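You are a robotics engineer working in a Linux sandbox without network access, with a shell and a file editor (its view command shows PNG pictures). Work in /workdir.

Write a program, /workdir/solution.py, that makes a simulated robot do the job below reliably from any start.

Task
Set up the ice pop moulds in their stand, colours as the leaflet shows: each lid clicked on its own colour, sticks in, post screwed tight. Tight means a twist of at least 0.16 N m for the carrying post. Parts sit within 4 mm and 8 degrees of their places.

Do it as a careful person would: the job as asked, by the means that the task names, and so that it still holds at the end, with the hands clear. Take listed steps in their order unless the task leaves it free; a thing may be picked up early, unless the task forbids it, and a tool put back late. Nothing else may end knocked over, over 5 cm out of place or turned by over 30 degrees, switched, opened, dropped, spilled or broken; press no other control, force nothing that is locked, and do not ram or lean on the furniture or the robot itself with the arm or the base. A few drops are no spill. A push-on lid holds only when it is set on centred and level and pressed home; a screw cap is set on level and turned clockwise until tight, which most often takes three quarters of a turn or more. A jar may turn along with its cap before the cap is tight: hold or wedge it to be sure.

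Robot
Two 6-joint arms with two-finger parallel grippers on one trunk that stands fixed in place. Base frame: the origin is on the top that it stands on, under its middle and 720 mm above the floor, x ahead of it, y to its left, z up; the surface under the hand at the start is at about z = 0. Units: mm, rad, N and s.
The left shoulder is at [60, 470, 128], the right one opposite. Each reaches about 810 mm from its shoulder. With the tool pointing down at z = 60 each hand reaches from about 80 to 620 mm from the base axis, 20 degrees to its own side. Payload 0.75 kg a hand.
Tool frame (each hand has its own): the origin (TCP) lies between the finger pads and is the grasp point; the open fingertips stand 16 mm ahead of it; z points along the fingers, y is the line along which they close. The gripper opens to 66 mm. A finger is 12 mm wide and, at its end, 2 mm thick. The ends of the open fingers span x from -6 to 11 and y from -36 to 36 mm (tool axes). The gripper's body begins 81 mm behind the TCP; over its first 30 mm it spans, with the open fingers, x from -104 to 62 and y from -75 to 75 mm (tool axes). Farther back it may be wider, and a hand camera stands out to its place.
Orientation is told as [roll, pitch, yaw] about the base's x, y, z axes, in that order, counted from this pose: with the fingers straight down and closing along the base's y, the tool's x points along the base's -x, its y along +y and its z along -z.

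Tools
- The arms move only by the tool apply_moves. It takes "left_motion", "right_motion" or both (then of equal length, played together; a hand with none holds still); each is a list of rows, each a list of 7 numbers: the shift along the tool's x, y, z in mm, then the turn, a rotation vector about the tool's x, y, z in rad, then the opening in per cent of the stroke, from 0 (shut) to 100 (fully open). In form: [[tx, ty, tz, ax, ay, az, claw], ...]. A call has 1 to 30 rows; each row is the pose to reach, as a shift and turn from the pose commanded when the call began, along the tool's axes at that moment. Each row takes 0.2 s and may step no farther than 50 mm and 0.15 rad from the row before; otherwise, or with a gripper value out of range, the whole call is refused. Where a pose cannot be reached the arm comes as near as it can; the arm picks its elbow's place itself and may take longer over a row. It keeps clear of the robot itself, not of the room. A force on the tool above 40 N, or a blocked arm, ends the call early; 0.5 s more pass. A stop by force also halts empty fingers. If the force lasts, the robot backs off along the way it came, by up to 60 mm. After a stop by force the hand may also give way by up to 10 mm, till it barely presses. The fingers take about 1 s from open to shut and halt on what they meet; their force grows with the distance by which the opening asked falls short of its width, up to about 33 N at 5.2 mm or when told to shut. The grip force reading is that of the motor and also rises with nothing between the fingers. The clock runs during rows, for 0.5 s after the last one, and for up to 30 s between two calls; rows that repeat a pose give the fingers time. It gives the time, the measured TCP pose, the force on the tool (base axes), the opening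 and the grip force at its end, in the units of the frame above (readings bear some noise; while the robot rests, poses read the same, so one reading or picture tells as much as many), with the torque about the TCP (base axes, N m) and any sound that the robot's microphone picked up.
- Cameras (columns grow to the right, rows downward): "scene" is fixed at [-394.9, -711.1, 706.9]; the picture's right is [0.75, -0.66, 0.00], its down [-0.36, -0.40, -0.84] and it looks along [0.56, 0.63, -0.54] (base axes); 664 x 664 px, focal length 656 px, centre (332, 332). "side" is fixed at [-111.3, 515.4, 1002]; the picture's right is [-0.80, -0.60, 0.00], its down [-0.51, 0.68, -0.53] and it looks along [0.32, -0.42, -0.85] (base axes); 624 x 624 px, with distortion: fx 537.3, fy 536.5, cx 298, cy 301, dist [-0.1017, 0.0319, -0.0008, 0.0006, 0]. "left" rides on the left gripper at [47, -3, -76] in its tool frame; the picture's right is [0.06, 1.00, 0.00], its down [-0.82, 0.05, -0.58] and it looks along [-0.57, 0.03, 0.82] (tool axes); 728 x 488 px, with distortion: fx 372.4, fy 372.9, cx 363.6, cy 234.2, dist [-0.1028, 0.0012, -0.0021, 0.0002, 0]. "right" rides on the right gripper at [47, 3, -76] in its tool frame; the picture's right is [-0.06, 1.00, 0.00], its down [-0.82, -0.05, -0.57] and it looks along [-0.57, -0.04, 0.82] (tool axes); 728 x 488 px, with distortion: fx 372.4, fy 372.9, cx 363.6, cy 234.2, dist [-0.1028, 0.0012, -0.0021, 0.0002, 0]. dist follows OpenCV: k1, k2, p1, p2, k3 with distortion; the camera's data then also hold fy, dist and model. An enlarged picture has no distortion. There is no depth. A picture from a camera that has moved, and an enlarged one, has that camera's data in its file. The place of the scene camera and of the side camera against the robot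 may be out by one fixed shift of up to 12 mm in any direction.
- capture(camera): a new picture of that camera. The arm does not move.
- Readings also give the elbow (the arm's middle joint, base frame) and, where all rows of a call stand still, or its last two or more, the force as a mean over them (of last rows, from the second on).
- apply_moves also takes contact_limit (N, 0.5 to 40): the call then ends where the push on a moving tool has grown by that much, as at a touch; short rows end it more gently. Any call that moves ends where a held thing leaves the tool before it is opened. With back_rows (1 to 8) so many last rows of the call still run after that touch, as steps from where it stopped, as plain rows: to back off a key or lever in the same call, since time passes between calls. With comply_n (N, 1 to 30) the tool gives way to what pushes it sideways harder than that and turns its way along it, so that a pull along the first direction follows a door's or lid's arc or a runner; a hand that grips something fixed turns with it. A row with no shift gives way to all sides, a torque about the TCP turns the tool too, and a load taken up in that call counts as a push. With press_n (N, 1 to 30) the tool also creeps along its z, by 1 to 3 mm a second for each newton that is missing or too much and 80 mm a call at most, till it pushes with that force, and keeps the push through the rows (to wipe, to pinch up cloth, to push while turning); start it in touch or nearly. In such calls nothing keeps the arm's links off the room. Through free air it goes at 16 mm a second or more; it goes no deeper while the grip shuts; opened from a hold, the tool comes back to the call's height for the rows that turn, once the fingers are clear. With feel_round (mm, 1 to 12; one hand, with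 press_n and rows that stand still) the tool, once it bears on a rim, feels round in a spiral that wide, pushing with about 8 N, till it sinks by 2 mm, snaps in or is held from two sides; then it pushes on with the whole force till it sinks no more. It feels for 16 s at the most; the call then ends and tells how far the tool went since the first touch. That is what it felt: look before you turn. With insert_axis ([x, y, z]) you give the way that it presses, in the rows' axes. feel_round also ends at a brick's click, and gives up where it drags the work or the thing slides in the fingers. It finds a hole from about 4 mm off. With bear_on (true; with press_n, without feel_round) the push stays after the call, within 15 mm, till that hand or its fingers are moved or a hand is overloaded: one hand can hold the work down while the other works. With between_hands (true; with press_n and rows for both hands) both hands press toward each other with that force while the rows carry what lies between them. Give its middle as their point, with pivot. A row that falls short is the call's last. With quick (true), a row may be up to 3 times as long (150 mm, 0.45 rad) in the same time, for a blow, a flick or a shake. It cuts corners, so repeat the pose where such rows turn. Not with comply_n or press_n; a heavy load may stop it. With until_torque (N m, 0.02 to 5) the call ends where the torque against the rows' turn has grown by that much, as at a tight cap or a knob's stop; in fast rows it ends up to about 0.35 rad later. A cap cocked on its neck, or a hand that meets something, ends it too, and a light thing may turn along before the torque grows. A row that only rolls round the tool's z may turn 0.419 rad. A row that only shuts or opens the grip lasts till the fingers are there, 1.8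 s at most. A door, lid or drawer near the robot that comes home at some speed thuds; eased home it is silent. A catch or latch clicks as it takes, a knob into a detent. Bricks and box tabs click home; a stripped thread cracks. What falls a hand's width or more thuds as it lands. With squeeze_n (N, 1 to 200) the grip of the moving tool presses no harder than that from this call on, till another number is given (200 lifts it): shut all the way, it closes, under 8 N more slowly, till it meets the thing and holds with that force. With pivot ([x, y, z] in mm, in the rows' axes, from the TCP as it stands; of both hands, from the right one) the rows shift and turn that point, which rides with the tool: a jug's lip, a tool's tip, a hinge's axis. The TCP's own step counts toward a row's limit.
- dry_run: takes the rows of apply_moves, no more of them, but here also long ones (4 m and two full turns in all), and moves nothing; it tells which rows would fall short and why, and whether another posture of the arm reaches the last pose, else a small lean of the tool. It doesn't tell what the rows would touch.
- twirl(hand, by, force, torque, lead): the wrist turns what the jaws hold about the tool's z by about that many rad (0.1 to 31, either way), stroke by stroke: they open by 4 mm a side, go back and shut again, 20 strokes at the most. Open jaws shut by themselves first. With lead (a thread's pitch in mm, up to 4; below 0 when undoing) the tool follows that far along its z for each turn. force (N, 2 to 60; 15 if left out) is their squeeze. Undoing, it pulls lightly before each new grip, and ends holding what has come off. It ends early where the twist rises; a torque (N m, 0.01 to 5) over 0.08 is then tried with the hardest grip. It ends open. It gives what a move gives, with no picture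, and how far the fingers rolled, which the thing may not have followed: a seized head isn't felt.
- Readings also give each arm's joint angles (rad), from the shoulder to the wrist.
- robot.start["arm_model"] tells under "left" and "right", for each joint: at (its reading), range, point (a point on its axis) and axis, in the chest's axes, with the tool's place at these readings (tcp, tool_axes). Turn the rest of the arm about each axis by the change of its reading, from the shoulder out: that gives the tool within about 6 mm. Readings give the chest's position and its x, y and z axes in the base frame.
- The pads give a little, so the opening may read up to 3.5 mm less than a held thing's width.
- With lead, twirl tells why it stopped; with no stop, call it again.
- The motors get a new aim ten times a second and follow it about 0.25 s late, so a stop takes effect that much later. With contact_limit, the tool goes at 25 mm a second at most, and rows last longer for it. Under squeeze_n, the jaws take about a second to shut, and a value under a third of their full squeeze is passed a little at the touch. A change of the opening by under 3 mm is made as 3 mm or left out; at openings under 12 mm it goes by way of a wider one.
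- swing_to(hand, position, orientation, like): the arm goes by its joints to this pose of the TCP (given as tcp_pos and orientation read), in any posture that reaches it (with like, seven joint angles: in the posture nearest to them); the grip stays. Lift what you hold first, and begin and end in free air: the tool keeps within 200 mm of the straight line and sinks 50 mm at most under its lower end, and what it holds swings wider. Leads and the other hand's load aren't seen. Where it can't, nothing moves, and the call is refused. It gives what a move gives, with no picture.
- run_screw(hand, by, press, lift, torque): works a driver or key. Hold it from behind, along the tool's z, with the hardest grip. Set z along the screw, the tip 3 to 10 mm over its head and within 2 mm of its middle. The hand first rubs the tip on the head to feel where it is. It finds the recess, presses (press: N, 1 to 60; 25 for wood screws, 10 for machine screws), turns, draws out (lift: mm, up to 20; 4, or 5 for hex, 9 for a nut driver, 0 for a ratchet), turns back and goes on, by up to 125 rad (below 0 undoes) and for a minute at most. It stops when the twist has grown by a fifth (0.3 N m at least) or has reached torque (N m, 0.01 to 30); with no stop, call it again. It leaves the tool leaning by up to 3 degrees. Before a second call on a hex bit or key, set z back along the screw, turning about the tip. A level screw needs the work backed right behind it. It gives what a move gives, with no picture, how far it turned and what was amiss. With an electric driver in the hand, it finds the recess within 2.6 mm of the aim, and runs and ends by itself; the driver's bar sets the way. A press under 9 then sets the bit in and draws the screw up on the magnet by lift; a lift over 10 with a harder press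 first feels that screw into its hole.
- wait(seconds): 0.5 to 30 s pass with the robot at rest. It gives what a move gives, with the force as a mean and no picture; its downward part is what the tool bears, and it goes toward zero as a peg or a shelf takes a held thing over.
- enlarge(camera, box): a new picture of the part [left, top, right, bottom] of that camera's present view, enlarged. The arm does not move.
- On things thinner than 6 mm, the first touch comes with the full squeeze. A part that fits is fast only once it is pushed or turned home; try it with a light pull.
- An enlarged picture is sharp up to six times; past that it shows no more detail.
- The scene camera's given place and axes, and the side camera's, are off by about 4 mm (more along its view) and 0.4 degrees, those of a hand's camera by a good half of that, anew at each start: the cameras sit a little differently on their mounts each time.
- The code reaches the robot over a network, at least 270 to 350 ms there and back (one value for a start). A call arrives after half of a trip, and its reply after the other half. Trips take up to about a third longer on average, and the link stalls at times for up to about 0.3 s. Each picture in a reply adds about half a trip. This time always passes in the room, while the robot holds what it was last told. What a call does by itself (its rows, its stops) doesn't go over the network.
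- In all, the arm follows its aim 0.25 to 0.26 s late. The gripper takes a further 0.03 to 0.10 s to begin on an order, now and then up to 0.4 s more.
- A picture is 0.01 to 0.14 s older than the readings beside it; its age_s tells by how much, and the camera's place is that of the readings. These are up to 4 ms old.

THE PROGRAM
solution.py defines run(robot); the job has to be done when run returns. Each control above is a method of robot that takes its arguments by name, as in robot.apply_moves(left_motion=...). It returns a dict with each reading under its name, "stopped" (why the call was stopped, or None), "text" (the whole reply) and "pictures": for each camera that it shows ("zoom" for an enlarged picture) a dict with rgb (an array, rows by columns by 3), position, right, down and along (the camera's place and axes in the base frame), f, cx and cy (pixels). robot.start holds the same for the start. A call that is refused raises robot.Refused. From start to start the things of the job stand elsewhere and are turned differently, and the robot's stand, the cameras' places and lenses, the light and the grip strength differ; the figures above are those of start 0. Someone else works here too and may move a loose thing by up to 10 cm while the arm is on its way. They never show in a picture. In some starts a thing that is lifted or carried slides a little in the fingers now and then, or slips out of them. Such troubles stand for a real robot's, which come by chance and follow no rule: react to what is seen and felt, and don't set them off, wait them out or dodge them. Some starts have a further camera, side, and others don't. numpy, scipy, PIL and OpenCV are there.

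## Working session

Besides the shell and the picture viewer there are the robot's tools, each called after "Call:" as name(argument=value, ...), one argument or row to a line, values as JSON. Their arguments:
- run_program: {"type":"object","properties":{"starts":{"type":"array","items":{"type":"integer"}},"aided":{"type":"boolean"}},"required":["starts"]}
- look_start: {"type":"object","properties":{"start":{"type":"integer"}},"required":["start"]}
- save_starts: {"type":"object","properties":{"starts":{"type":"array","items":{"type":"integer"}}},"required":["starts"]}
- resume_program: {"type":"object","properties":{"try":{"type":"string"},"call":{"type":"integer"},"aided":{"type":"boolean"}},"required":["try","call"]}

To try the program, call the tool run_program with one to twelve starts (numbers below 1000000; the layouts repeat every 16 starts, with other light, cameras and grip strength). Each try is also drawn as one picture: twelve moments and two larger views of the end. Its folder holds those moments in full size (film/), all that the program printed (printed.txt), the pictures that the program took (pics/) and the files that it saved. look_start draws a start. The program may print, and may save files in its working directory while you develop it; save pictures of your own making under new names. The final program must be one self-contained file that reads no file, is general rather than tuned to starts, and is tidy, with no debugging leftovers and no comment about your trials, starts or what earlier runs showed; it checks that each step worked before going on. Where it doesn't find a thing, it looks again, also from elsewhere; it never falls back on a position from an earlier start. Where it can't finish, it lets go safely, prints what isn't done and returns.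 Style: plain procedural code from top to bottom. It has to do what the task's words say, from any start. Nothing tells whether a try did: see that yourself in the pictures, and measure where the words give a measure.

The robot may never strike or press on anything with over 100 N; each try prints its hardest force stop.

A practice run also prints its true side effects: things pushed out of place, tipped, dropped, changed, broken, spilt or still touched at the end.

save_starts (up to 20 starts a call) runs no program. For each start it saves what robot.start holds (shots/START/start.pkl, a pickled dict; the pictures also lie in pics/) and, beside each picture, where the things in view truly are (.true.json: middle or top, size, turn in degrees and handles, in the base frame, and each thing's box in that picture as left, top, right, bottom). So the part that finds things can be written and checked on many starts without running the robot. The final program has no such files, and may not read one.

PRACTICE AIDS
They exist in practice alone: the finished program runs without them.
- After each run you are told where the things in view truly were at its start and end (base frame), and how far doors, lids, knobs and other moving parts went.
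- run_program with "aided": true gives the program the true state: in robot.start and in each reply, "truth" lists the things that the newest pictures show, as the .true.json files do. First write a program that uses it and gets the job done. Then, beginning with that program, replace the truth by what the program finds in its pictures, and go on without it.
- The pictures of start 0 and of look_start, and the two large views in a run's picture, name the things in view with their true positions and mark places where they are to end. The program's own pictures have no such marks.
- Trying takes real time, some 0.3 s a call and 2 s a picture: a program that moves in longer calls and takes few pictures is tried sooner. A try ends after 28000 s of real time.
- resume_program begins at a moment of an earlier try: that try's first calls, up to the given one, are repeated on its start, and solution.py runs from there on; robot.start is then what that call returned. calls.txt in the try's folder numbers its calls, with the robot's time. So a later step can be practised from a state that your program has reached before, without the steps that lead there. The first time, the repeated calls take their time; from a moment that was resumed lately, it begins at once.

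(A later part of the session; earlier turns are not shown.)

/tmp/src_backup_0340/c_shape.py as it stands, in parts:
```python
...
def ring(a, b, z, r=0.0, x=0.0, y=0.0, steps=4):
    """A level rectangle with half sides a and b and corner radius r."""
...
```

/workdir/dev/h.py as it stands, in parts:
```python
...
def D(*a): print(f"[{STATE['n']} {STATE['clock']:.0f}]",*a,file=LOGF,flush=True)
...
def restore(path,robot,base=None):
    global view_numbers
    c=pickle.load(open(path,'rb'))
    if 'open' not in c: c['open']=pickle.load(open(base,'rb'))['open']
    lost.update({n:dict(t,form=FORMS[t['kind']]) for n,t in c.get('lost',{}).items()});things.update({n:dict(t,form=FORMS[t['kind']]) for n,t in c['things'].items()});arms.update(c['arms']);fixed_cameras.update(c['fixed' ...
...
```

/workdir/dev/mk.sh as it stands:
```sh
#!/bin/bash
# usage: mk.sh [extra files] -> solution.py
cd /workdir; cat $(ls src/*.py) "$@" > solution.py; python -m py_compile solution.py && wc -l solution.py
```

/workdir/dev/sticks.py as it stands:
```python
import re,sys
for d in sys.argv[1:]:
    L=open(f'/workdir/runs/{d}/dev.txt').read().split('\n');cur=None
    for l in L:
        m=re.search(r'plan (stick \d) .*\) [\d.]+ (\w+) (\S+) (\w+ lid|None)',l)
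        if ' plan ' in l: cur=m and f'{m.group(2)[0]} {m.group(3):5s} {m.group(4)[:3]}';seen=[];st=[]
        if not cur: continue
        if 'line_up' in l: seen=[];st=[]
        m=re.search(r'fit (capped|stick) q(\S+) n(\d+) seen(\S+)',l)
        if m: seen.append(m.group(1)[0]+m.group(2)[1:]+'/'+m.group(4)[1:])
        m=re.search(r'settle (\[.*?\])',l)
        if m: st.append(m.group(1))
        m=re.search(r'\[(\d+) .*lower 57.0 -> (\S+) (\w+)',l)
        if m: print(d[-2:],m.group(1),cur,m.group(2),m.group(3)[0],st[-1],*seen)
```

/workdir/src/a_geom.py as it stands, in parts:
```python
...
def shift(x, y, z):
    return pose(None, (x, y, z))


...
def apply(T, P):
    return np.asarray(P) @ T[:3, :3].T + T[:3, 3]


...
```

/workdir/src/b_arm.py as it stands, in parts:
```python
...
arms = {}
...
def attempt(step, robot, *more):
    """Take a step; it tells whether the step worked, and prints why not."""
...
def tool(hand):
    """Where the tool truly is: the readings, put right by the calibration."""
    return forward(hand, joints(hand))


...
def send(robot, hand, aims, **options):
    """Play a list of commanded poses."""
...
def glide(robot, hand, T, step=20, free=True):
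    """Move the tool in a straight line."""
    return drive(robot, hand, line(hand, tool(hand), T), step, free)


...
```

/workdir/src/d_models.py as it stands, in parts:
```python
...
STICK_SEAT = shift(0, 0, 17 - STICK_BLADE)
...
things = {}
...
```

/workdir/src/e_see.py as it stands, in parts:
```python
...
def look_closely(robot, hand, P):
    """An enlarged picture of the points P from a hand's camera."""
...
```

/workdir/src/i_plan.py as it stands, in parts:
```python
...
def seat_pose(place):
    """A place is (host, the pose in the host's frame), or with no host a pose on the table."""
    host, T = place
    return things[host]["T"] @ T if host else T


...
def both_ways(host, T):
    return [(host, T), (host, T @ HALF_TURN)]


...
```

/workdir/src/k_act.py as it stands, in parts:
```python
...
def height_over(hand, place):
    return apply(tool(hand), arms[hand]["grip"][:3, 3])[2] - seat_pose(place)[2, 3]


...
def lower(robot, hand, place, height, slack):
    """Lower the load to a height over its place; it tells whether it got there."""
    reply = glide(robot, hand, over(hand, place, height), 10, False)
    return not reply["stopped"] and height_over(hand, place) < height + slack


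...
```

```bash
cd /workdir; grep -v -e 'stops so far' -e CHECKP -e 'pick$' -e let_go runs/033_start17/dev.txt | cut -c1-170 | head -150
```

```text
[653 0] plan stick 1 (319.0,108.0,128.9|-90.4 t0.3) 0.7 left x0 red lid (319.1,106.8,40.8|89.6 t0.3)
[653 0] line_up
[657 1597]     fit stick q0.73 n75 seen0.61 [-0.2 -0.3  1.2] [-0.3  1.2  0.3]
[657 1597]   load True [  4.4  -0.1 101.8] axis [ -0.9  -0.1 -57.3]
[657 1597]     fit capped q0.89 n100 seen0.51 [-3.4  0.4 -0.6] [ 0.2  0.1 -0.5]
[658 1600]   settle [-0.5 -0.5 -0.7] F [ 4.6 -6.5  4.8]
[659 1600]   !! enlarge None {'2.11 times; it has an f, cx and cy of its own': ''}
[659 1600]     fit stick q0.64 n112 seen0.67 [-0.2  0.2 -0.7] [0.  0.1 0.7]
[659 1600]   load True [  4.4   0.1 101.1] axis [ -1.   -0.  -57.3]
[659 1600]     fit capped q0.64 n83 seen0.50 [-0.8 -0.4  0.5] [-0.   1.6 -1. ]
[661 1604]   settle [-0.5  0.3 -0.2] F [ 0.1 -0.2 -1.6]
[662 1606]   lower 57.0 -> 63.0 False F [-1.6  1.6  1.5]
[663 1608] FAILED in put the stick 1 did not go in
[663 1608] PRINT the stick 1 did not go in
[663 1608] plan stick 1 (313.1,107.1,128.3|89.4 t1.6) 0.7 left x-1 red lid (313.1,106.9,40.9|-90.7 t1.6)
[663 1608] line_up
[667 1620]     fit stick q0.72 n83 seen0.68 [-0.1  0.1  0.3] [0.1 0.1 0.1]
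[667 1620]   load True [  4.6  -0.  101.4] axis [ -1.2   0.1 -57.3]
[667 1620]     fit capped q0.90 n103 seen0.51 [4.1 0.  0.3] [-0.4 -0.4 -0.6]
[668 1624]   settle [ 0.7 -0.2  0.2] F [  7.8 -10.1   5. ]
[669 1624]   !! enlarge None {'2.08 times; it has an f, cx and cy of its own': ''}
[669 1624]     fit stick q0.71 n127 seen0.68 [ 0.4 -0.2 -0.4] [-0.3 -0.2 -0.2]
[669 1624]   load True [  4.6   0.2 101. ] axis [ -1.   -0.2 -57.3]
[669 1624]     fit capped q0.83 n100 seen0.47 [-0.  -0.2  0.1] [ 0.5 -1.7 -1.1]
[671 1628]   settle [-0.5  0.3  0.3] F [-6.   8.1 -8.2]
[672 1630]   lower 57.0 -> 62.6 False F [-3.1  3.4 -0.4]
[673 1632] FAILED in put the stick 1 did not go in
[673 1632] PRINT the stick 1 did not go in
[673 1632] plan stick 1 (319.8,108.1,130.0|-91.2 t1.9) 1.4 left x-1 red lid (320.3,107.1,41.4|-90.9 t1.8)
[673 1632] line_up
[675 1634]     fit stick q0.70 n81 seen0.68 [-0.1  0.2  0.1] [0.3 0.1 0. ]
[675 1634]   load True [  4.7  -0.1 101.1] axis [ -1.1   0.1 -57.3]
[675 1634]     fit capped q0.91 n96 seen0.50 [-0.1  0.3  0.2] [-0.1  0.1 -0.7]
[677 1639]   settle [-0.4  0.2 -1.4] F [-3.7  3.9 -6.1]
[678 1639]   !! enlarge None {'2.08 times; it has an f, cx and cy of its own': ''}
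[678 1639]     fit stick q0.66 n116 seen0.68 [ 0.1 -0.2 -0.2] [-0.3 -0.1 -0.2]
[678 1639]   load True [  4.6   0.2 100.9] axis [ -1.   -0.1 -57.3]
[678 1639]     fit capped q0.80 n101 seen0.48 [-0.2 -0.3 -0.2] [-0.4 -1.4 -0.8]
[679 1642]   settle [0.4 0.2 0. ] F [ 4.1 -6.4  3. ]
[680 1644]   lower 57.0 -> 63.1 False F [  7.8 -10.6  13.2]
[681 1646] FAILED in put the stick 1 did not go in
[681 1646] PRINT the stick 1 did not go in
[681 1646] plan stick 1 (319.1,106.2,127.7|-90.7 t1.2) 1.4 left x-1 red lid (319.6,106.4,41.0|89.4 t1.4)
[681 1646] line_up
[685 1658]     fit stick q0.79 n99 seen0.73 [-0.6  0.2 -0.6] [ 0.5  0.4 -0. ]
[685 1658]   load True [  4.7  -0.4 100.3] axis [ -1.4   0.3 -57.3]
[685 1658]     fit capped q0.88 n99 seen0.51 [-3.8  0.3 -0.7] [ 0.2  0.8 -0.4]
[688 1665]   settle [-0.4  0.6 -0.4] F [ 1.2 -1.2 -1.6]
[689 1665]   !! enlarge None {'2.05 times; it has an f, cx and cy of its own': ''}
[689 1665]     fit stick q0.62 n112 seen0.70 [ 0.2 -0.1  0.8] [-0.2 -0.4  0.2]
[689 1665]   load True [  4.3  -0.1 101.1] axis [ -1.    0.1 -57.3]
[689 1665]     fit capped q0.66 n78 seen0.45 [-0.1 -0.1  0.8] [-0.3  0.8 -1.1]
[692 1671]   settle [-0.6  0.3 -0.1] F [ 0.2 -1.1 -0.5]
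[693 1673]   lower 57.0 -> 62.7 False F [ 3.6 -6.4 10.2]
[694 1676] FAILED in put the stick 1 did not go in
[694 1676] PRINT the stick 1 did not go in
[694 1676] plan stick 1 (313.0,108.3,128.8|89.4 t0.9) 2.1 left x-1 red lid (313.6,106.7,41.1|89.2 t0.9)
[694 1676] line_up
[696 1677]     fit stick q0.67 n78 seen0.68 [ 0.4 -0.1  0.5] [-0.1 -0.1  0.4]
[696 1677]   load True [  4.6  -0.1 101.6] axis [ -1.    0.  -57.3]
[696 1677]     fit capped q0.92 n98 seen0.50 [ 0.5 -0.1 -0.9] [ 0.2  0.6 -0.5]
[697 1681]   settle [ 0.2 -0.4  1. ] F [ 4.7 -7.   3.7]
[698 1681]   !! enlarge None {'2.10 times; it has an f, cx and cy of its own': ''}
[698 1681]     fit stick q0.64 n116 seen0.69 [-0.6  0.2 -0.4] [-0.   0.2  0.3]
[698 1681]   load True [  4.4   0.2 101.3] axis [ -1.2  -0.  -57.3]
[698 1681]     fit capped q0.73 n94 seen0.49 [-0.2  0.4  1.1] [ 0.1  2.1 -0.9]
[700 1685]   settle [-0.   0.2 -0.9] F [ 5.3 -7.7  3.8]
[701 1687]   lower 57.0 -> 62.4 False F [  8.8 -12.4  14.3]
[702 1690] FAILED in put the stick 1 did not go in
[702 1690] PRINT the stick 1 did not go in
[702 1690] plan stick 1 (312.0,107.1,127.2|89.3 t2.2) 2.1 left x-1 red lid (312.8,107.4,41.3|-90.7 t2.1)
[702 1690] line_up
[706 1702]     fit stick q0.73 n83 seen0.70 [ 0.7 -0.1  3. ] [ 0.1 -0.2  0. ]
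[706 1702]   load True [  4.9  -0.1 104.3] axis [ -1.    0.  -57.3]
[706 1702]     fit capped q0.90 n103 seen0.51 [ 4.1 -0.2  0.2] [-0.1 -0.6 -0.8]
[707 1705]   settle [ 0.4  0.1 -0.3] F [ 1.4 -3.6 -0.6]
[708 1705]   !! enlarge None {'2.15 times; it has an f, cx and cy of its own': ''}
[708 1705]     fit stick q0.58 n104 seen0.68 [-0.2 -0.   0.1] [-0.2  0.1 -0.3]
[708 1705]   load True [  4.9   0.2 104.4] axis [ -1.1  -0.1 -57.3]
[708 1705]     fit capped q0.86 n101 seen0.45 [-0.1  0.   0.7] [ 0.2 -1.3 -0.8]
[711 1711]   settle [-0.   0.3  1. ] F [-4.7  5.5 -5.8]
[712 1713]   lower 57.0 -> 62.5 False F [  5.9 -10.5  12.4]
[713 1715] FAILED in put the stick 1 did not go in
[713 1715] PRINT the stick 1 did not go in
[713 1715] plan stick 1 (319.9,105.5,130.0|-90.4 t1.3) 1.5 left x-1 green lid (238.8,107.4,41.9|-90.3 t0.8)
[713 1715] line_up
[715 1718]     fit stick q0.72 n81 seen0.69 [-0.7  0.2  1. ] [0.3 0.2 0. ]
[715 1718]   load True [  4.6  -0.2 105.4] axis [ -1.4   0.2 -57.3]
[715 1718]     fit capped q0.89 n98 seen0.51 [-0.2  0.3  1.1] [-0.1 -0.1 -0.7]
[718 1725]   settle [-0.2 -0.6 -0.1] F [-0.9  3.  -3.7]
[719 1725]   !! enlarge None {'2.16 times; it has an f, cx and cy of its own': ''}
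[719 1725]     fit stick q0.56 n101 seen0.69 [-0.1 -0.1  0.2] [-0.2 -0.   0.2]
[719 1725]   load True [  4.4   0.1 105.6] axis [ -1.4  -0.  -57.3]
[719 1725]     fit capped q0.75 n97 seen0.50 [ 0.  0. -0.] [ 0.7 -2.2 -1. ]
[722 1731]   settle [ 0.5 -0.9  0.1] F [ 2.4 -3.7  1.8]
[723 1733]   lower 57.0 -> 61.6 False F [ 3.7 -7.3  9. ]
[724 1735] FAILED in put the stick 1 did not go in
[724 1735] PRINT the stick 1 did not go in
[724 1735] PUT DOWN
[725 1736]   !! apply_moves stopped in row 1 (left hand): the force on the tool changed by as much as was asked; the commanded pose now lies on the row's line, as far alo
[727 1739]   !! apply_moves None {'heard': 'thud'}
[727 1739]   jaws left 29.6 -> 29.8 0.1
[728 1742] LOST stick 1 True
[728 1742] find_again
[734 1758]     fit stick q0.96 n97 seen0.85 [ 2.2  0.7 -1. ] [ 0.3 -0.2 -2. ]
[734 1758]     fit stick q1.00 n110 seen0.47 [ 2.3  1.2 -3.9] [ 0.5 -2.4 -2.3]
[734 1758]     fit stick q0.41 n17 seen0.32 [-0.8  2.3 -0.1] [ 0.  -0.  -2.6]
[734 1758]     fit stick q0.43 n18 seen0.19 [ 2.2 -1.  -5.2] [ 3.3 -4.8  1.2]
[734 1758]     fit stick q0.13 n4 seen0.26 [ 0.2 -4.9  0.1] [ 0.  -0.  -9.6]
[734 1758]     fit stick q0.10 n9 seen0.37 [ 4.5 -6.2 -0.7] [-0.5 11.6 12. ]
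[734 1758]     fit stick q0.38 n10 seen0.22 [ 0.6 -0.4  0.2] [-0.  -0.1  1.2]
[734 1758]     fit stick q0.45 n9 seen0.11 [-1.6  6.6 -7.2] [-14.5  11.8  -3.8]
[734 1758]     fit stick q0.64 n69 seen0.83 [-2.  -2.  -1.1] [ 0.3  0.  -1.8]
[734 1758]     fit stick q0.99 n109 seen0.47 [ -3.7   1.2 -26.1] [13.9  2.3 -2.2]
[734 1758]   recall stick 1 (216.6,133.4,3.2|106.0 t90.2)
[734 1758] plan stick 5 (240.4,-339.0,8.1|-81.8 t0.0) 4.6 right y-34 red lid (319.7,107.5,42.1|-90.6 t1.3)
[739 1782]     fit stick q1.00 n109 seen0.64 [ 1.2 -0.2  2.4] [0.  0.1 1.3]
[741 1786]     fit stick q0.94 n155 seen0.69 [ 0.3 -0.6 -0.3] [ 0.9  0.3 -0.2]
[741 1786]   settle [ 0.1  0.2 -0.9] F [ 0.7  2.  -2.3]
[742 1789]   jaws right 0 -> 6.8 33.0
[743 1793] line_up
[747 1804]     fit stick q0.82 n143 seen0.73 [ 0.4  0.  -0.5] [ 0.  -0.5  0.2]
[747 1804]   load True [54.6  0.2 83.9] axis [-30.8  -0.1 -48.3]
[747 1804]     fit capped q0.00 n0 seen0.00 [0. 0. 0.] [0. 0. 0.]
[747 1804] find_holder_again
[753 1826]     fit stand q0.90 n227 seen0.32 [-4.4  0.5 -0.3] [-0.2 -0.4 -0.1]
[753 1826] FAILED in line_up the red lid is not where it was
[753 1826] PRINT the red lid is not where it was
[753 1826] plan stick 5 (215.3,-540.0,186.6|179.9 t32.5) 4.3 right y-33 red lid (315.6,107.9,40.7|-90.7 t1.7)
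[753 1826] line_up
[759 1848]     fit stick q0.82 n147 seen0.72 [ 0.2  0.  -2.6] [0.  2.  0.2]
[759 1848]   load True [57.6  0.4 79.5] axis [-32.5  -0.2 -47.2]
[759 1848]     fit capped q0.00 n0 seen0.00 [0. 0. 0.] [0. 0. 0.]
[759 1848] find_holder_again
[765 1870]     fit stand q0.87 n212 seen0.30 [-0.6 -0.9  0.3] [ 0.1 -0.1 -0. ]
[765 1870] FAILED in line_up the red lid is not where it was
[765 1870] PRINT the red lid is not where it was
[765 1870] plan stick 5 (212.9,-539.5,190.3|179.4 t34.6) 5.5 right y-35 green lid (236.2,107.1,41.4|-90.8 t2.4)
[765 1870] line_up
[772 1895]     fit stick q0.79 n137 seen0.71 [0.1 0.1 1.5] [ 0.  -0.7  0. ]
[772 1895]   load True [56.8  0.4 81.6] axis [-31.9  -0.2 -47.6]
[772 1895]     fit capped q0.00 n0 seen0.00 [0. 0. 0.] [0. 0. 0.]
[772 1895] find_holder_again
[779 1919]     fit stand q0.84 n200 seen0.32 [ 0.4  1.2 -0.1] [-0.7 -1.4 -0.2]
[779 1919] FAILED in line_up the green lid is not where it was
[779 1919] PRINT the green lid is not where it was
[779 1919] plan stick 5 (213.5,-541.0,187.7|179.9 t33.9) 5.2 right y-34 purple lid (235.3,-62.3,41.0|-89.8 t1.8)
[779 1919] line_up
[785 1939]     fit stick q0.79 n138 seen0.71 [-0.1  0.  -0.2] [ 0.   0.6 -0.1]
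[785 1939]   load True [57.5  0.3 80.9] axis [-32.4  -0.1 -47.3]
```

```bash
cd /workdir; python dev/show.py 033_start17:659,669,678,719 -c 2 -k 150,0,600,400 -s 1.6
```

```text
(no output)
```

View /workdir/v/a.png

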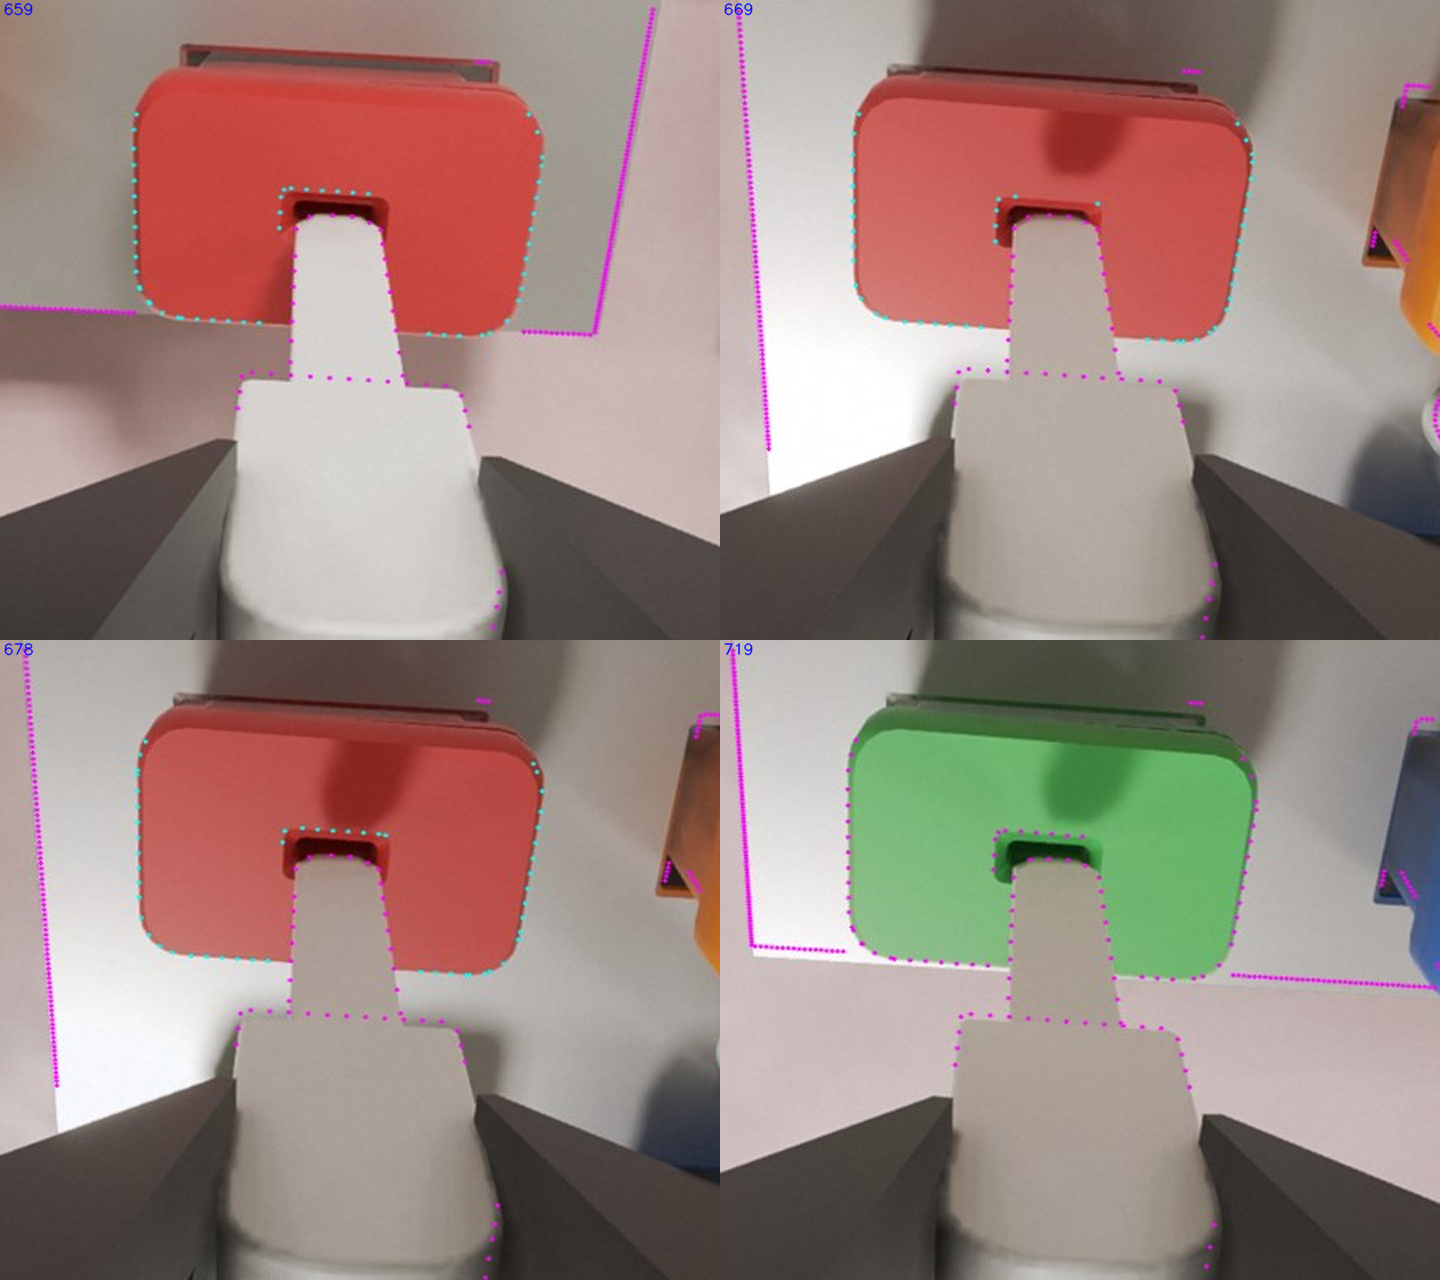

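```bash
cd /workdir; python dev/sticks.py 025_start17 025_start20 033_start17 | cut -c1-130; grep -h -A1 "lower 57.0.*True" runs/025_start17/dev.txt runs/025_start20/dev.txt runs/033_start17/dev.txt | grep lower
```

```text
17 605 r x10   blu 62.8 F [-0.4 -0.4 -0.2] s.96/.57 c.90/.39 s.91/.59 c.79/.36
17 616 r x9    blu 57.1 T [ 0.   0.3 -1.4] s.93/.62 c.89/.42 s.92/.56 c.81/.35
17 652 l x0    red 63.5 F [-0.1  0.5 -0.6] s.70/.68 c.90/.52 s.83/.74 c.90/.50
17 668 l x0    red 63.3 F [-0.3  0.1 -0.1] s.81/.74 c.91/.49 s.88/.61 c.93/.50
17 679 l x0    red 62.8 F [ 0.1  0.4 -0. ] s.74/.64 c.92/.51 s.70/.66 c.92/.50
17 692 l x-1   red 55.7 T [ 0.2  0.5 -0.1] s.73/.62 c.91/.51 s.74/.74 c.91/.48
17 716 r x10   blu 62.7 F [0.1 0.7 0.2] s.95/.56 c.93/.35 s.95/.58 c.90/.38
17 725 r x10   blu 63.7 F [ 0.5 -0.3  3. ] s.71/.63 c.87/.42 s.86/.61 c.88/.42
17 736 r x10   blu 56.1 T [1.4 0.1 2. ] s.68/.65 s.85/.58 c.82/.44 s.89/.57 c.90/.34
17 768 l x-5   gre 62.4 F [ 0.1  0.1 -0.1] s.74/.71 c.86/.50 s.74/.72 c.64/.48
17 779 l x-6   gre 56.2 T [ 0.3 -0.3 -0.2] s.70/.72 s.70/.72 c.99/.38 s.75/.72 c.79/.48
17 803 r x10   blu 56.1 T [-0.1 -0.4 -0.1] s.89/.58 c.91/.40 s.91/.57 c.83/.39
17 830 l x-5   ora 56.8 T [0.  0.2 0.6] s.84/.65 c.83/.35 s.82/.65 c.00/.26
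17 854 r x10   blu 55.2 T [ 0.1  0.1 -0.5] s.92/.56 c.92/.37 s.93/.57 c.88/.38
17 874 r x0    yel 57.7 T [0.3 0.1 0. ] s.72/.67 c.91/.51 s.84/.68 c.88/.50
17 895 r x0    pur 62.3 F [0.5 0.3 0.6] s.81/.63 c.87/.52 s.79/.62 c.71/.48
17 906 r x-1   pur 57.8 T [ 1.   1.  -0.6] s.87/.62 c.95/.51 s.87/.62 c.86/.43
20 555 r x10   blu 53.9 T [ 0.1  0.1 -0.7] s.90/.58 c.90/.36 s.76/.64 c.87/.41
20 590 l x0    red 57.3 T [ 0.1 -0.9 -0.8] s.71/.66 c.92/.49 s.75/.64 c.91/.48
20 612 r x10   blu 56.8 T [ 0.4 -0.2  0.4] s.84/.65 c.90/.39 s.92/.65 c.94/.39
20 646 l x-5   gre 57.6 T [ 0.  -0.1 -0.5] s.76/.65 c.87/.52 s.86/.65 c.78/.44
20 672 r x-10  blu 58.0 T [ 0.8  0.  -2.6] s.75/.75 c.00/.31 s.80/.76 c.96/.35
20 706 l x-10  ora 63.9 F [ 0.3  0.  -0.6] s.86/.68 c.00/.26 s.92/.57 c.00/.21
20 717 l x-10  ora 63.6 F [ 0.7 -0.9  1. ] s.83/.69 c.00/.26 s.90/.58 c.00/.22
20 728 l x-10  ora 63.9 F [0.1 1.2 1.2] s.89/.68 c.00/.26 s.90/.56 c.00/.21
20 738 l x-10  ora 63.9 F [-0.   0.8  0.6] s.85/.69 c.00/.25 s.88/.58 c.00/.22
20 749 l x-10  blu 57.8 T [0.8 0.1 1.9] s.74/.70 c.00/.35 s.72/.70 c.85/.44
20 780 l x5    ora 63.8 F [0.4 0.1 1. ] s.80/.60 c.91/.51 s.74/.62 c.87/.44
20 791 l x4    ora 53.1 T [-0.9  0.6  1.1] s.83/.63 c.87/.50 s.80/.71 c.98/.38
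20 818 r x10   blu 58.4 T [0.7 0.7 1.4] s.92/.62 c.90/.40 s.84/.61 c.78/.41
20 845 r x0    yel 62.8 F [ 0.5 -1.  -2.2] s.74/.66 c.91/.50 s.71/.70 c.76/.45
20 856 r x-1   yel 58.9 T [-0.1  0.7  1.7] s.79/.69 c.97/.52 s.82/.70 c.97/.47
20 878 r x0    pur 62.7 F [ 0.3 -0.5  0.5] s.83/.68 c.98/.50 s.83/.68 c.99/.43
20 890 r x-0   pur 61.9 F [-0.3  1.3  1.8] s.79/.63 c.81/.52 s.81/.63 c.67/.48
20 902 r x-1   pur 63.1 F [0.7 0.  0. ] s.80/.68 c.99/.51 s.81/.68 c.96/.43
20 913 r x-1   pur 58.7 T [ 0.2 -0.5  0.2] s.78/.66 c.70/.51 s.79/.63 c.68/.50
17 662 l x0    red 63.0 F [-0.5  0.3 -0.2] s.73/.61 c.89/.51 s.64/.67 c.64/.50
17 672 l x-1   red 62.6 F [-0.5  0.3  0.3] s.72/.68 c.90/.51 s.71/.68 c.83/.47
17 680 l x-1   red 63.1 F [0.4 0.2 0. ] s.70/.68 c.91/.50 s.66/.68 c.80/.48
17 693 l x-1   red 62.7 F [-0.6  0.3 -0.1] s.79/.73 c.88/.51 s.62/.70 c.66/.45
17 701 l x-1   red 62.4 F [-0.   0.2 -0.9] s.67/.68 c.92/.50 s.64/.69 c.73/.49
17 712 l x-1   red 62.5 F [-0.   0.3  1. ] s.73/.70 c.90/.51 s.58/.68 c.86/.45
17 723 l x-1   gre 61.6 F [ 0.5 -0.9  0.1] s.72/.69 c.89/.51 s.56/.69 c.75/.50
17 902 r y-33  red 57.0 T [ 0.3 -0.  -0.2] s.66/.65 s.68/.78
17 918 r y-33  red 56.7 T [-0.4 -0.3 -0.6] s.42/.56 s.71/.60 s.65/.68
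17 931 r y-33  red 57.4 T [-0.3 -1.2 -1. ] s.52/.60 s.61/.64 s.52/.66 s.70/.66
17 1109 r y-34  gre 56.6 T [0.9 0.9 1. ] s.76/.68 s.82/.68
17 1289 r y-34  gre 57.4 T [ 0.  -0.1 -0.3] s.79/.63 s.81/.75
17 1304 r y-34  gre 56.1 T [-0.7  0.1 -0.3] s.66/.66 s.61/.75
17 1497 r y-32  red 56.9 T [ 0.  -0.3  0.4] s.76/.70 s.71/.77
17 1511 r y-32  red 56.1 T [ 0.4 -0.3 -0.3] s.61/.60 s.57/.79
17 1744 r y-24  pur 57.4 T [0.4 0.4 0.1] s.91/.68 c.00/.10 s.82/.77 c.00/.19
17 1770 l y-16  red 56.7 T [-1.   1.2 -0.8] s.97/.68 c.89/.25 s.82/.70 c.98/.30
[616 1487]   lower 57.0 -> 57.1 True F [ 6.4 21.1  9.3]
[692 1677]   lower 57.0 -> 55.7 True F [ 0.9 -1.6 -1.3]
[736 1772]   lower 57.0 -> 56.1 True F [-2.5 -7.2 -6.8]
[779 1876]   lower 57.0 -> 56.2 True F [-0.7  3.3 -4.5]
[803 1936]   lower 57.0 -> 56.1 True F [-1.2 -3.7 -4.2]
[830 2003]   lower 57.0 -> 56.8 True F [ 4.1 -8.9  2. ]
[854 2062]   lower 57.0 -> 55.2 True F [ 2.4  5.3 -0.4]
[874 2111]   lower 57.0 -> 57.7 True F [2.8 3.6 1.3]
[906 2184]   lower 57.0 -> 57.8 True F [-3.  -5.2 -6. ]
[555 1320]   lower 57.0 -> 53.9 True F [ 1.9  7.4 -0.1]
[590 1404]   lower 57.0 -> 57.3 True F [ 4.4 -7.7  4. ]
[612 1458]   lower 57.0 -> 56.8 True F [-0.5 -2.6 -3.4]
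[646 1538]   lower 57.0 -> 57.6 True F [-2.1  4.7 -5. ]
[672 1597]   lower 57.0 -> 58.0 True F [ -4.1 -13.1  -8.4]
[749 1752]   lower 57.0 -> 57.8 True F [ 1.6 -5.   1.7]
[791 1846]   lower 57.0 -> 53.1 True F [ 0.7 -1.5 -3.5]
[818 1910]   lower 57.0 -> 58.4 True F [1.9 7.4 2.6]
[856 1997]   lower 57.0 -> 58.9 True F [6.1 8.  4.2]
[913 2121]   lower 57.0 -> 58.7 True F [-2.2 -2.5 -3. ]
[902 2334]   lower 57.0 -> 57.0 True F [-0.3 -2.7 -2.3]
[918 2371]   lower 57.0 -> 56.7 True F [ 4.  -1.8  1.1]
[931 2395]   lower 57.0 -> 57.4 True F [-0.2  1.5 -2.4]
[1109 2999]   lower 57.0 -> 56.6 True F [-2.6  0.6 -3.4]
[1110 3002]   lower 0 -> 0.1 True F [ 2.2 -1.2 -0.5]
[1289 3602]   lower 57.0 -> 57.4 True F [4.9 8.5 2.8]
[1304 3638]   lower 57.0 -> 56.1 True F [3.9 0.5 2.4]
[1497 4290]   lower 57.0 -> 56.9 True F [-0.2  1.3 -1.5]
[1511 4324]   lower 57.0 -> 56.1 True F [ 5.6  0.3 -0.5]
[1744 5116]   lower 57.0 -> 57.4 True F [ 0.7  0.6 -0.3]
[1745 5120]   lower 0 -> 1.2 True F [ 0.6  2.2 -0.5]
[1770 5177]   lower 57.0 -> 56.7 True F [ 3.  -5.   2.2]
[1771 5180]   lower 0 -> 1.7 True F [-8.   8.7 -7. ]
```

```bash
cd /workdir; grep -v -e 'stops so far' -e CHECKP -e 'pick$' -e let_go -e PRINT -e enlarge runs/033_start17/dev.txt | cut -c1-190 | awk -F'[][ ]' '$2>=885 && $2<=950' ; grep -e FAILED -e '!!' -e 'PUT' runs/033_start17/dev.txt | grep -v enlarge | awk -F'[][ ]' '$2>=950' | cut -d']' -f2- | cut -c1-110 | sort | uniq -c | sort -rn
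```

```text
[889 2299]     fit stand q0.87 n214 seen0.33 [-1.2 -0.9  0.5] [ 0.1 -0.1  0.1]
[889 2299] FAILED in line_up the red lid is not where it was
[889 2299] PUT DOWN
[889 2299] line_up
[896 2322]     fit stick q0.66 n103 seen0.65 [-0.4  0.1 -0.6] [ 0.8  1.9 -0.3]
[896 2322]   load True [58.1 -0.9 82.7] axis [-32.5   0.9 -47.2]
[896 2322]     fit block q0.98 n52 seen0.09 [-2.4  1.8  2.3] [-0.7  0.1 -0.3]
[898 2327]   settle [0.1 0.4 0.2] F [1.4 4.2 1.5]
[899 2327]     fit stick q0.68 n135 seen0.78 [ 0.1 -0.2  0.8] [-0.6 -0.6  0.6]
[899 2327]   load True [57.3  0.3 84.1] axis [-32.    0.  -47.5]
[899 2327]     fit block q1.00 n92 seen0.10 [ 0.6 -1.8  1.2] [-0.4  0.1 -0.2]
[901 2332]   settle [ 0.3 -0.  -0.2] F [2.  7.2 1.5]
[902 2334]   lower 57.0 -> 57.0 True F [-0.3 -2.7 -2.3]
[903 2336]   !! apply_moves stopped in row 9 (right hand): the force on the tool passed its limit at 40 N (the readings are from after the stop); the commanded pose is now the measured one {
[905 2339]   lower 0 -> 23.2 False F [1.7 3.9 0.8]
[906 2342] FAILED in put the stick 5 did not go in
[906 2342] line_up
[911 2358]     fit stick q0.42 n58 seen0.56 [-0.3 -0.5 -1. ] [-0.4  0.7 -1.2]
[911 2358]     fit stick q0.71 n105 seen0.60 [-12.3  -0.4  -2.3] [-0.5  6.8 -1.3]
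[911 2358]   load True [53.9 -0.8 75. ] axis [-37.4   0.4 -43.4]
[911 2358]     fit block q1.00 n74 seen0.17 [1.4 2.3 1.1] [ 0.6 -0.2  0.1]
[914 2365]   settle [-0.7 -0.4 -0.9] F [4.9 0.2 0. ]
[915 2365]     fit stick q0.65 n108 seen0.68 [-0.7  0.  -0.2] [-0.8 -0.3 -0.1]
[915 2365]   load True [52.8  0.1 75.2] axis [-37.2  -0.1 -43.6]
[915 2365]     fit block q1.00 n99 seen0.18 [-0.3  0.7  1.2] [ 0.7 -0.3  0.1]
[917 2369]   settle [-0.4 -0.3 -0.6] F [ 0.  -0.5 -1.3]
[918 2371]   lower 57.0 -> 56.7 True F [ 4.  -1.8  1.1]
[919 2374]   !! apply_moves stopped in row 9 (right hand): the force on the tool passed its limit at 40 N (the readings are from after the stop); the commanded pose is now the measured one {
[921 2376]   lower 0 -> 18.2 False F [2.4 0.2 1.6]
[922 2379] FAILED in put the stick 5 did not go in
[922 2379] line_up
[924 2381]     fit stick q0.52 n78 seen0.60 [-2.8 -0.  -0.7] [ 0.5 -0.6  0.7]
[924 2381]     fit stick q0.61 n102 seen0.64 [ -5.   -0.6 -11.9] [-1.4 -5.4 -0.7]
[924 2381]   load True [40.8  0.6 68.7] axis [-32.9  -0.8 -46.9]
[924 2381]     fit block q1.00 n70 seen0.15 [ 0.1 -0.   0.9] [ 0.4 -0.  -0.2]
[926 2386]   settle [-0.3  0.6 -0.7] F [2.1 1.1 0.5]
[927 2386]     fit stick q0.52 n82 seen0.66 [-0.3  0.   0.4] [-0.5 -0.7 -0.3]
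[927 2386]     fit stick q0.70 n105 seen0.66 [ 0.8  0.1 -0.6] [-0.1 -6.3 -0. ]
[927 2386]   load True [32.9  0.8 73.6] axis [-27.6  -0.9 -50.2]
[927 2386]     fit block q1.00 n86 seen0.17 [ 0.2 -0.5  2.4] [-0.6 -0.4  0.1]
[930 2393]   settle [-0.3 -1.2 -1. ] F [-0.6 -1.7 -2.5]
[931 2395]   lower 57.0 -> 57.4 True F [-0.2  1.5 -2.4]
[932 2398]   !! apply_moves stopped in row 10 (right hand): the force on the tool passed its limit at 40 N (the readings are from after the stop); the commanded pose is now the measured one 
[933 2399] LOST stick 5 True
[933 2399] FAILED in send the stick 5 slipped out of the fingers
[933 2399] find_again
[939 2415]     fit stick q0.94 n87 seen0.91 [ 1.  -0.7  0.5] [-0.1 -0.   1.1]
[939 2415]     fit stick q0.95 n147 seen0.70 [ 0.7 -0.1  3. ] [1.3 1.4 1.1]
[939 2415]     fit stick q0.37 n10 seen0.35 [ 0.4  2.1 -0. ] [-0.   0.2  0.4]
[939 2415]     fit stick q0.64 n16 seen0.16 [-2.3 -1.5 -2. ] [ 9.2 14.9 -3.8]
[939 2415]     fit stick q0.84 n84 seen0.92 [-1.6  0.2 -1.1] [0.  0.  1.2]
[939 2415]     fit stick q0.93 n144 seen0.70 [  0.6  -5.8 -18.6] [2.4 1.9 1.1]
[939 2415]     fit stick q0.49 n24 seen0.61 [8.3 3.1 0.9] [-0.   0.3  1.1]
[939 2415]     fit stick q0.55 n22 seen0.30 [-0.9  2.2 -6.9] [ 8.1 18.9  3.2]
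[939 2415]     fit stick q0.42 n45 seen0.91 [ 2.8 -5.3 -0.2] [-0.  -0.   2.6]
[939 2415]     fit stick q0.93 n143 seen0.70 [  6.6 -17.5 -35.1] [3.2 3.  1.1]
[939 2415]   recall stick 5 (201.5,-351.2,4.3|-160.9 t89.9)
[939 2415] plan stick 3 (235.5,-292.4,9.3|-82.1 t0.7) 4.4 right y-34 red lid (315.3,106.9,41.7|-90.7 t1.4)
[942 2434]     fit stick q0.96 n102 seen0.62 [-0.4 -0.7  2.2] [-0.7 -0.1 -0.1]
[944 2438]     fit stick q0.95 n148 seen0.66 [ 0.3  0.1 -1.1] [0.1 0.3 1.6]
[946 2442]   settle [ 0.3  0.5 -0.3] F [ 1.3  1.8 -1.3]
[947 2444]   jaws right 0 -> 6.8 33.3
[948 2448] line_up
     22  FAILED in line_up the red lid is not where it was
     20  FAILED in line_up the green lid is not where it was
      3  PUT DOWN
      3  FAILED in line_up the purple lid is not where it was
      2  FAILED in put the stick 6 did not go in
      2  FAILED in put the stick 2 did not go in
      2  FAILED in line_up the block is not where it was
      2  FAILED in find_again the stick 6 cannot be found
      2    !! apply_moves stopped in row 10 (right hand): the force on the tool passed its limit at 40 N (the readings
      1    !! apply_moves stopped in row 9 (right hand): the force on the tool passed its limit at 40 N (the readings 
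      1    !! apply_moves stopped in row 11 (right hand): the force on the tool passed its limit at 40 N (the readings
```

```bash
cd /workdir; cat > dev/exp13.py <<'E'
def real_run(robot):
    restore('/workdir/runs/025_start17/ck0653.pkl',robot);h='left';STATE['fits']=0
    def tip(place): return (apply(tool(h),arms[h]['grip'][:3,3])-seat_pose(place)[:3,3]).round(1)
    for k,(lid,turn) in enumerate([('red lid',0),('green lid',0),('red lid',1),('green lid',1),('red lid',0),('green lid',0),('orange lid',0),('blue lid',0)]):
        place=both_ways(lid,STICK_SEAT)[turn]
        if not attempt(line_up,robot,h,place,65): continue
        D('TRY',lid,turn,'tip',tip(place),'toolx',tool(h)[:3,0].round(1))
        ok=lower(robot,h,place,57,4.5);D('  at',ok,tip(place))
        if not ok:
            v=look_closely(robot,h,apply(things['stick 1']['T'],np.vstack([ring(20,12,-2),ring(10,4,20)])))
            aim=arms[h]['aim']
            r=send(robot,h,[aim]*3,press_n=8,feel_round=3,insert_axis=(-aim[2,:3]).tolist());D('  felt',tip(place),arms[h]['force'])
        glide(robot,h,shift(0,0,87-height_over(h,place))@tool(h),12,False)
E
dev/mk.sh dev/h.py dev/exp13.py
```

```text
2257 solution.py
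```

Call:
resume_program(
  try="025_start17",
  call=653,
)

```text
start 17: the program ran to its end; ended at 1828 s after 93 calls; force stops 0; side effects: pop stick3 is still touched; picture: runs/034_start17/film.png
truly, at the start (base frame, mm): red mould middle [489.0, 274.0, 44.0], turned -87.0 degrees; pop stick middle [270.0, -247.0, 61.0], turned -82.0 degrees; orange mould middle [395.0, 111.0, 44.0], turned 102.0 degrees; pop stick middle [276.0, -291.0, 61.0], turned -82.0 degrees; yellow mould middle [435.0, 207.0, 44.0], turned 174.0 degrees; pop stick middle [282.0, -336.0, 61.0], turned -82.0 degrees; green mould middle [220.0, 485.0, 44.0], turned -171.0 degrees; pop stick middle [226.0, -253.0, 61.0], turned -82.0 degrees; blue mould middle [397.0, 446.0, 44.0], turned 44.0 degrees; pop stick middle [233.0, -297.0, 61.0], turned -82.0 degrees; purple mould middle [120.0, 284.0, 44.0], turned 154.0 degrees; pop stick middle [239.0, -342.0, 61.0], turned -82.0 degrees; red lid middle [379.0, -263.0, 9.0], turned -74.0 degrees; orange lid middle [151.0, -282.0, 9.0], turned 124.0 degrees; yellow lid middle [345.0, -461.0, 9.0], turned -141.0 degrees; green lid middle [410.0, -83.0, 9.0], turned -121.0 degrees
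truly, at the end (base frame, mm): red mould middle [316.0, 104.0, 52.0], turned -90.0 degrees; pop stick middle [270.0, -247.0, 61.0], turned -82.0 degrees; orange mould middle [315.0, 19.0, 52.0], turned -90.0 degrees; pop stick middle [276.0, -291.0, 61.0], turned -82.0 degrees; yellow mould middle [315.0, -64.0, 52.0], turned 90.0 degrees; pop stick middle [282.0, -336.0, 61.0], turned -82.0 degrees; green mould middle [235.0, 104.0, 52.0], turned 90.0 degrees; pop stick middle [235.0, 19.0, 186.0], turned 91.0 degrees; blue mould middle [235.0, 21.0, 52.0], turned -90.0 degrees; pop stick middle [233.0, -297.0, 61.0], turned -82.0 degrees; purple mould middle [235.0, -65.0, 52.0], turned 90.0 degrees; pop stick middle [239.0, -342.0, 61.0], turned -82.0 degrees; red lid middle [316.0, 104.0, 98.0], turned -91.0 degrees; orange lid middle [315.0, 19.0, 98.0], turned -90.0 degrees; yellow lid middle [315.0, -64.0, 98.0], turned 90.0 degrees; green lid middle [235.0, 104.0, 98.0], turned 89.0 degrees
```

```bash
cd /workdir; grep -v -e 'stops so far' -e CHECKP -e 'pick$' -e let_go -e PRINT -e enlarge -e line_up -e settle -e lower runs/034_start17/dev.txt | cut -c1-330
```

```text
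[657 1596]   load True [  4.4  -0.1 101.8] axis [ -1.   -0.  -57.3]
[659 1600]   load True [  4.4   0.1 101.1] axis [ -1.   -0.  -57.3]
[662 1606] TRY red lid 0 tip [-0.6  0.3 67.2] toolx [-1.  0.  0.]
[663 1608]   at False [ 0.2 -0.2 63. ]
[665 1626]   !! apply_moves None {'the left tool went since the first touch': [-4.2, -0.3, -7.9]}
[666 1627]   felt [-2.8 -0.2 56.1] [-6.7 11.2 -8.6]
[670 1637]   load True [ 0.9  0.  97.3] axis [ -0.1  -0.  -57.3]
[672 1640]   load True [ 0.9 -0.1 96.1] axis [  0.1   0.4 -57.3]
[673 1643] TRY green lid 0 tip [ 0.3  0.4 68.2] toolx [ 1. -0.  0.]
[674 1645]   at True [ 1.5 -1.8 60.3]
[677 1650]   load True [ 1.2 -0.7 95.1] axis [  0.4   0.6 -57.3]
[679 1654]   load True [ 1.1 -0.6 94.8] axis [  0.7   0.8 -57.3]
[680 1657] TRY red lid 1 tip [ 0.1 -0.2 68.5] toolx [ 1. -0.  0.]
[681 1659]   at True [ 0.5  0.2 61.4]
[685 1669]   load True [ 1.7 -0.6 93.5] axis [  0.6   0.5 -57.3]
[689 1675]   load True [ 1.7 -0.4 92.7] axis [  0.6   0.5 -57.3]
[691 1680] TRY green lid 1 tip [ 0.2 -0.5 68.6] toolx [-1.  0.  0.]
[692 1682]   at True [ 0.3 -1.2 55.7]
[695 1687]   load True [ 2.5 -0.2 94.5] axis [  0.5   0.2 -57.3]
[699 1693]   load True [ 1.8  0.2 95.8] axis [  0.9  -0.  -57.3]
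[702 1699] TRY red lid 0 tip [-0.  -0.6 68.1] toolx [-1. -0.  0.]
[703 1701]   at False [ 0.2 -1.6 63.3]
[705 1709]   !! apply_moves stopped in row 3 (left hand): it sank and bears again, or is held from two sides; the commanded pose is now the measured one {'the left tool went since the first touch': [1.4, 1.6, -65.7], 'stopped in row 3 (left hand)': 'it sank and bears again, or is held from two sides; the commanded pose is now th
[706 1710]   felt [ 2.6 -2.1 -2.3] [ 3.  -3.4  1. ]
[710 1721]   load True [ 1.8  0.8 96.6] axis [  0.5  -0.5 -57.3]
[712 1724]   load True [ 1.8  1.1 96.3] axis [  0.7  -0.7 -57.3]
[714 1729] TRY green lid 0 tip [-0.1 -0.2 68.4] toolx [1.  0.  0.1]
[715 1731]   at False [ 1.2 -1.  62.2]
[717 1745]   !! apply_moves None {'the left tool went since the first touch': [5.9, 1.2, -3.4]}
[718 1746]   felt [ 9.4 -3.4 59.3] [ 2.3 -4.7  2.8]
[722 1757]   load True [-6.4 -0.8 93. ] axis [  6.2   0.6 -57. ]
[726 1765]   load True [-6.9 -0.8 93.2] axis [  6.4   0.9 -56.9]
[729 1771] TRY orange lid 0 tip [ 0.6 -1.1 66.9] toolx [1.  0.  0.1]
[730 1773]   at True [-0.1 -0.1 57. ]
[735 1788]   load True [-7.1 -0.9 94.4] axis [  6.1   1.1 -57. ]
[738 1793]   load True [-6.9 -0.5 93.5] axis [  6.2   0.6 -57. ]
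[740 1797] TRY blue lid 0 tip [ 0.2 -0.1 67.1] toolx [-1.  -0.   0.1]
[741 1799]   at False [ 0.3 -1.4 61.8]
[743 1822]   !! apply_moves None {'the left tool went since the first touch': [1.6, -0.5, -0.3]}
[744 1823]   felt [ 2.9 -2.6 -4.3] [  5.9 -11.8   4.4]
[746 1828] END real 149s {'robot': '(0.0,0.0,0.0|0.0 t0.0)', 'stand': '(274.7,21.9,0.4|90.3 t0.0)', 'leaflet': '(497.7,18.1,0.0|-2.5 t0.0)', 'block': '(255.8,-291.3,1.1|-81.8 t0.0)', 'tray': '(289.6,314.6,0.0|-89.9 t0.0)', 'stick 1': '(235.9,19.8,129.1|89.4 t1.8)', 'stick 2': '(271.1,-243.6,8.1|-81.8 t0.0)', 'stick 3': '(234.0,-
```

```bash
cd /workdir; python dev/show.py 034_start17:664,704,716,742 -c 4 -k 270,90,450,250 -s 2.2 -r 1
```

```text
(no output)
```

View /workdir/v/a.png

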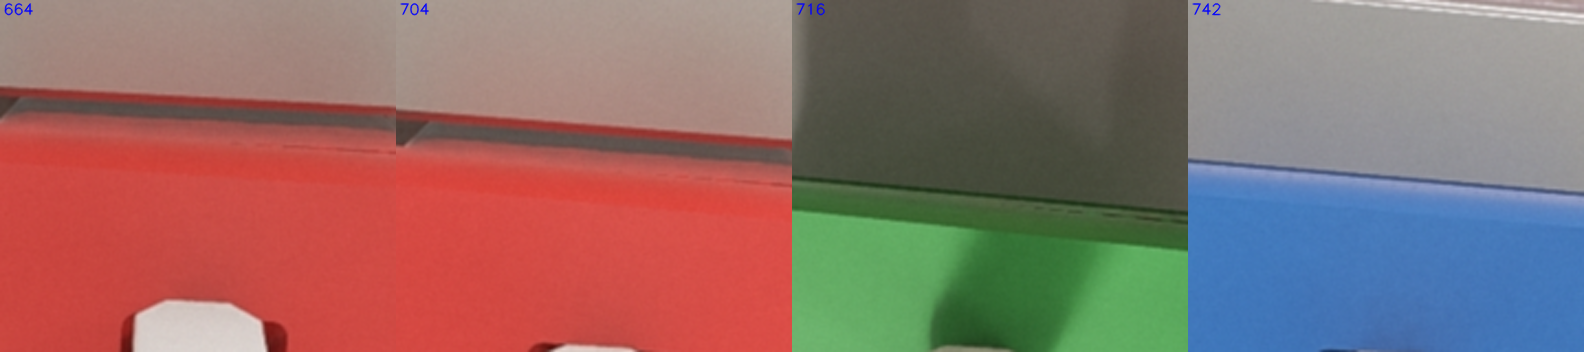

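```bash
cd /workdir; python dev/show.py 034_start17:664,704,716,742 -c 4 -k 280,190,440,330 -s 2.4 -r 1
```

```text
(no output)
```

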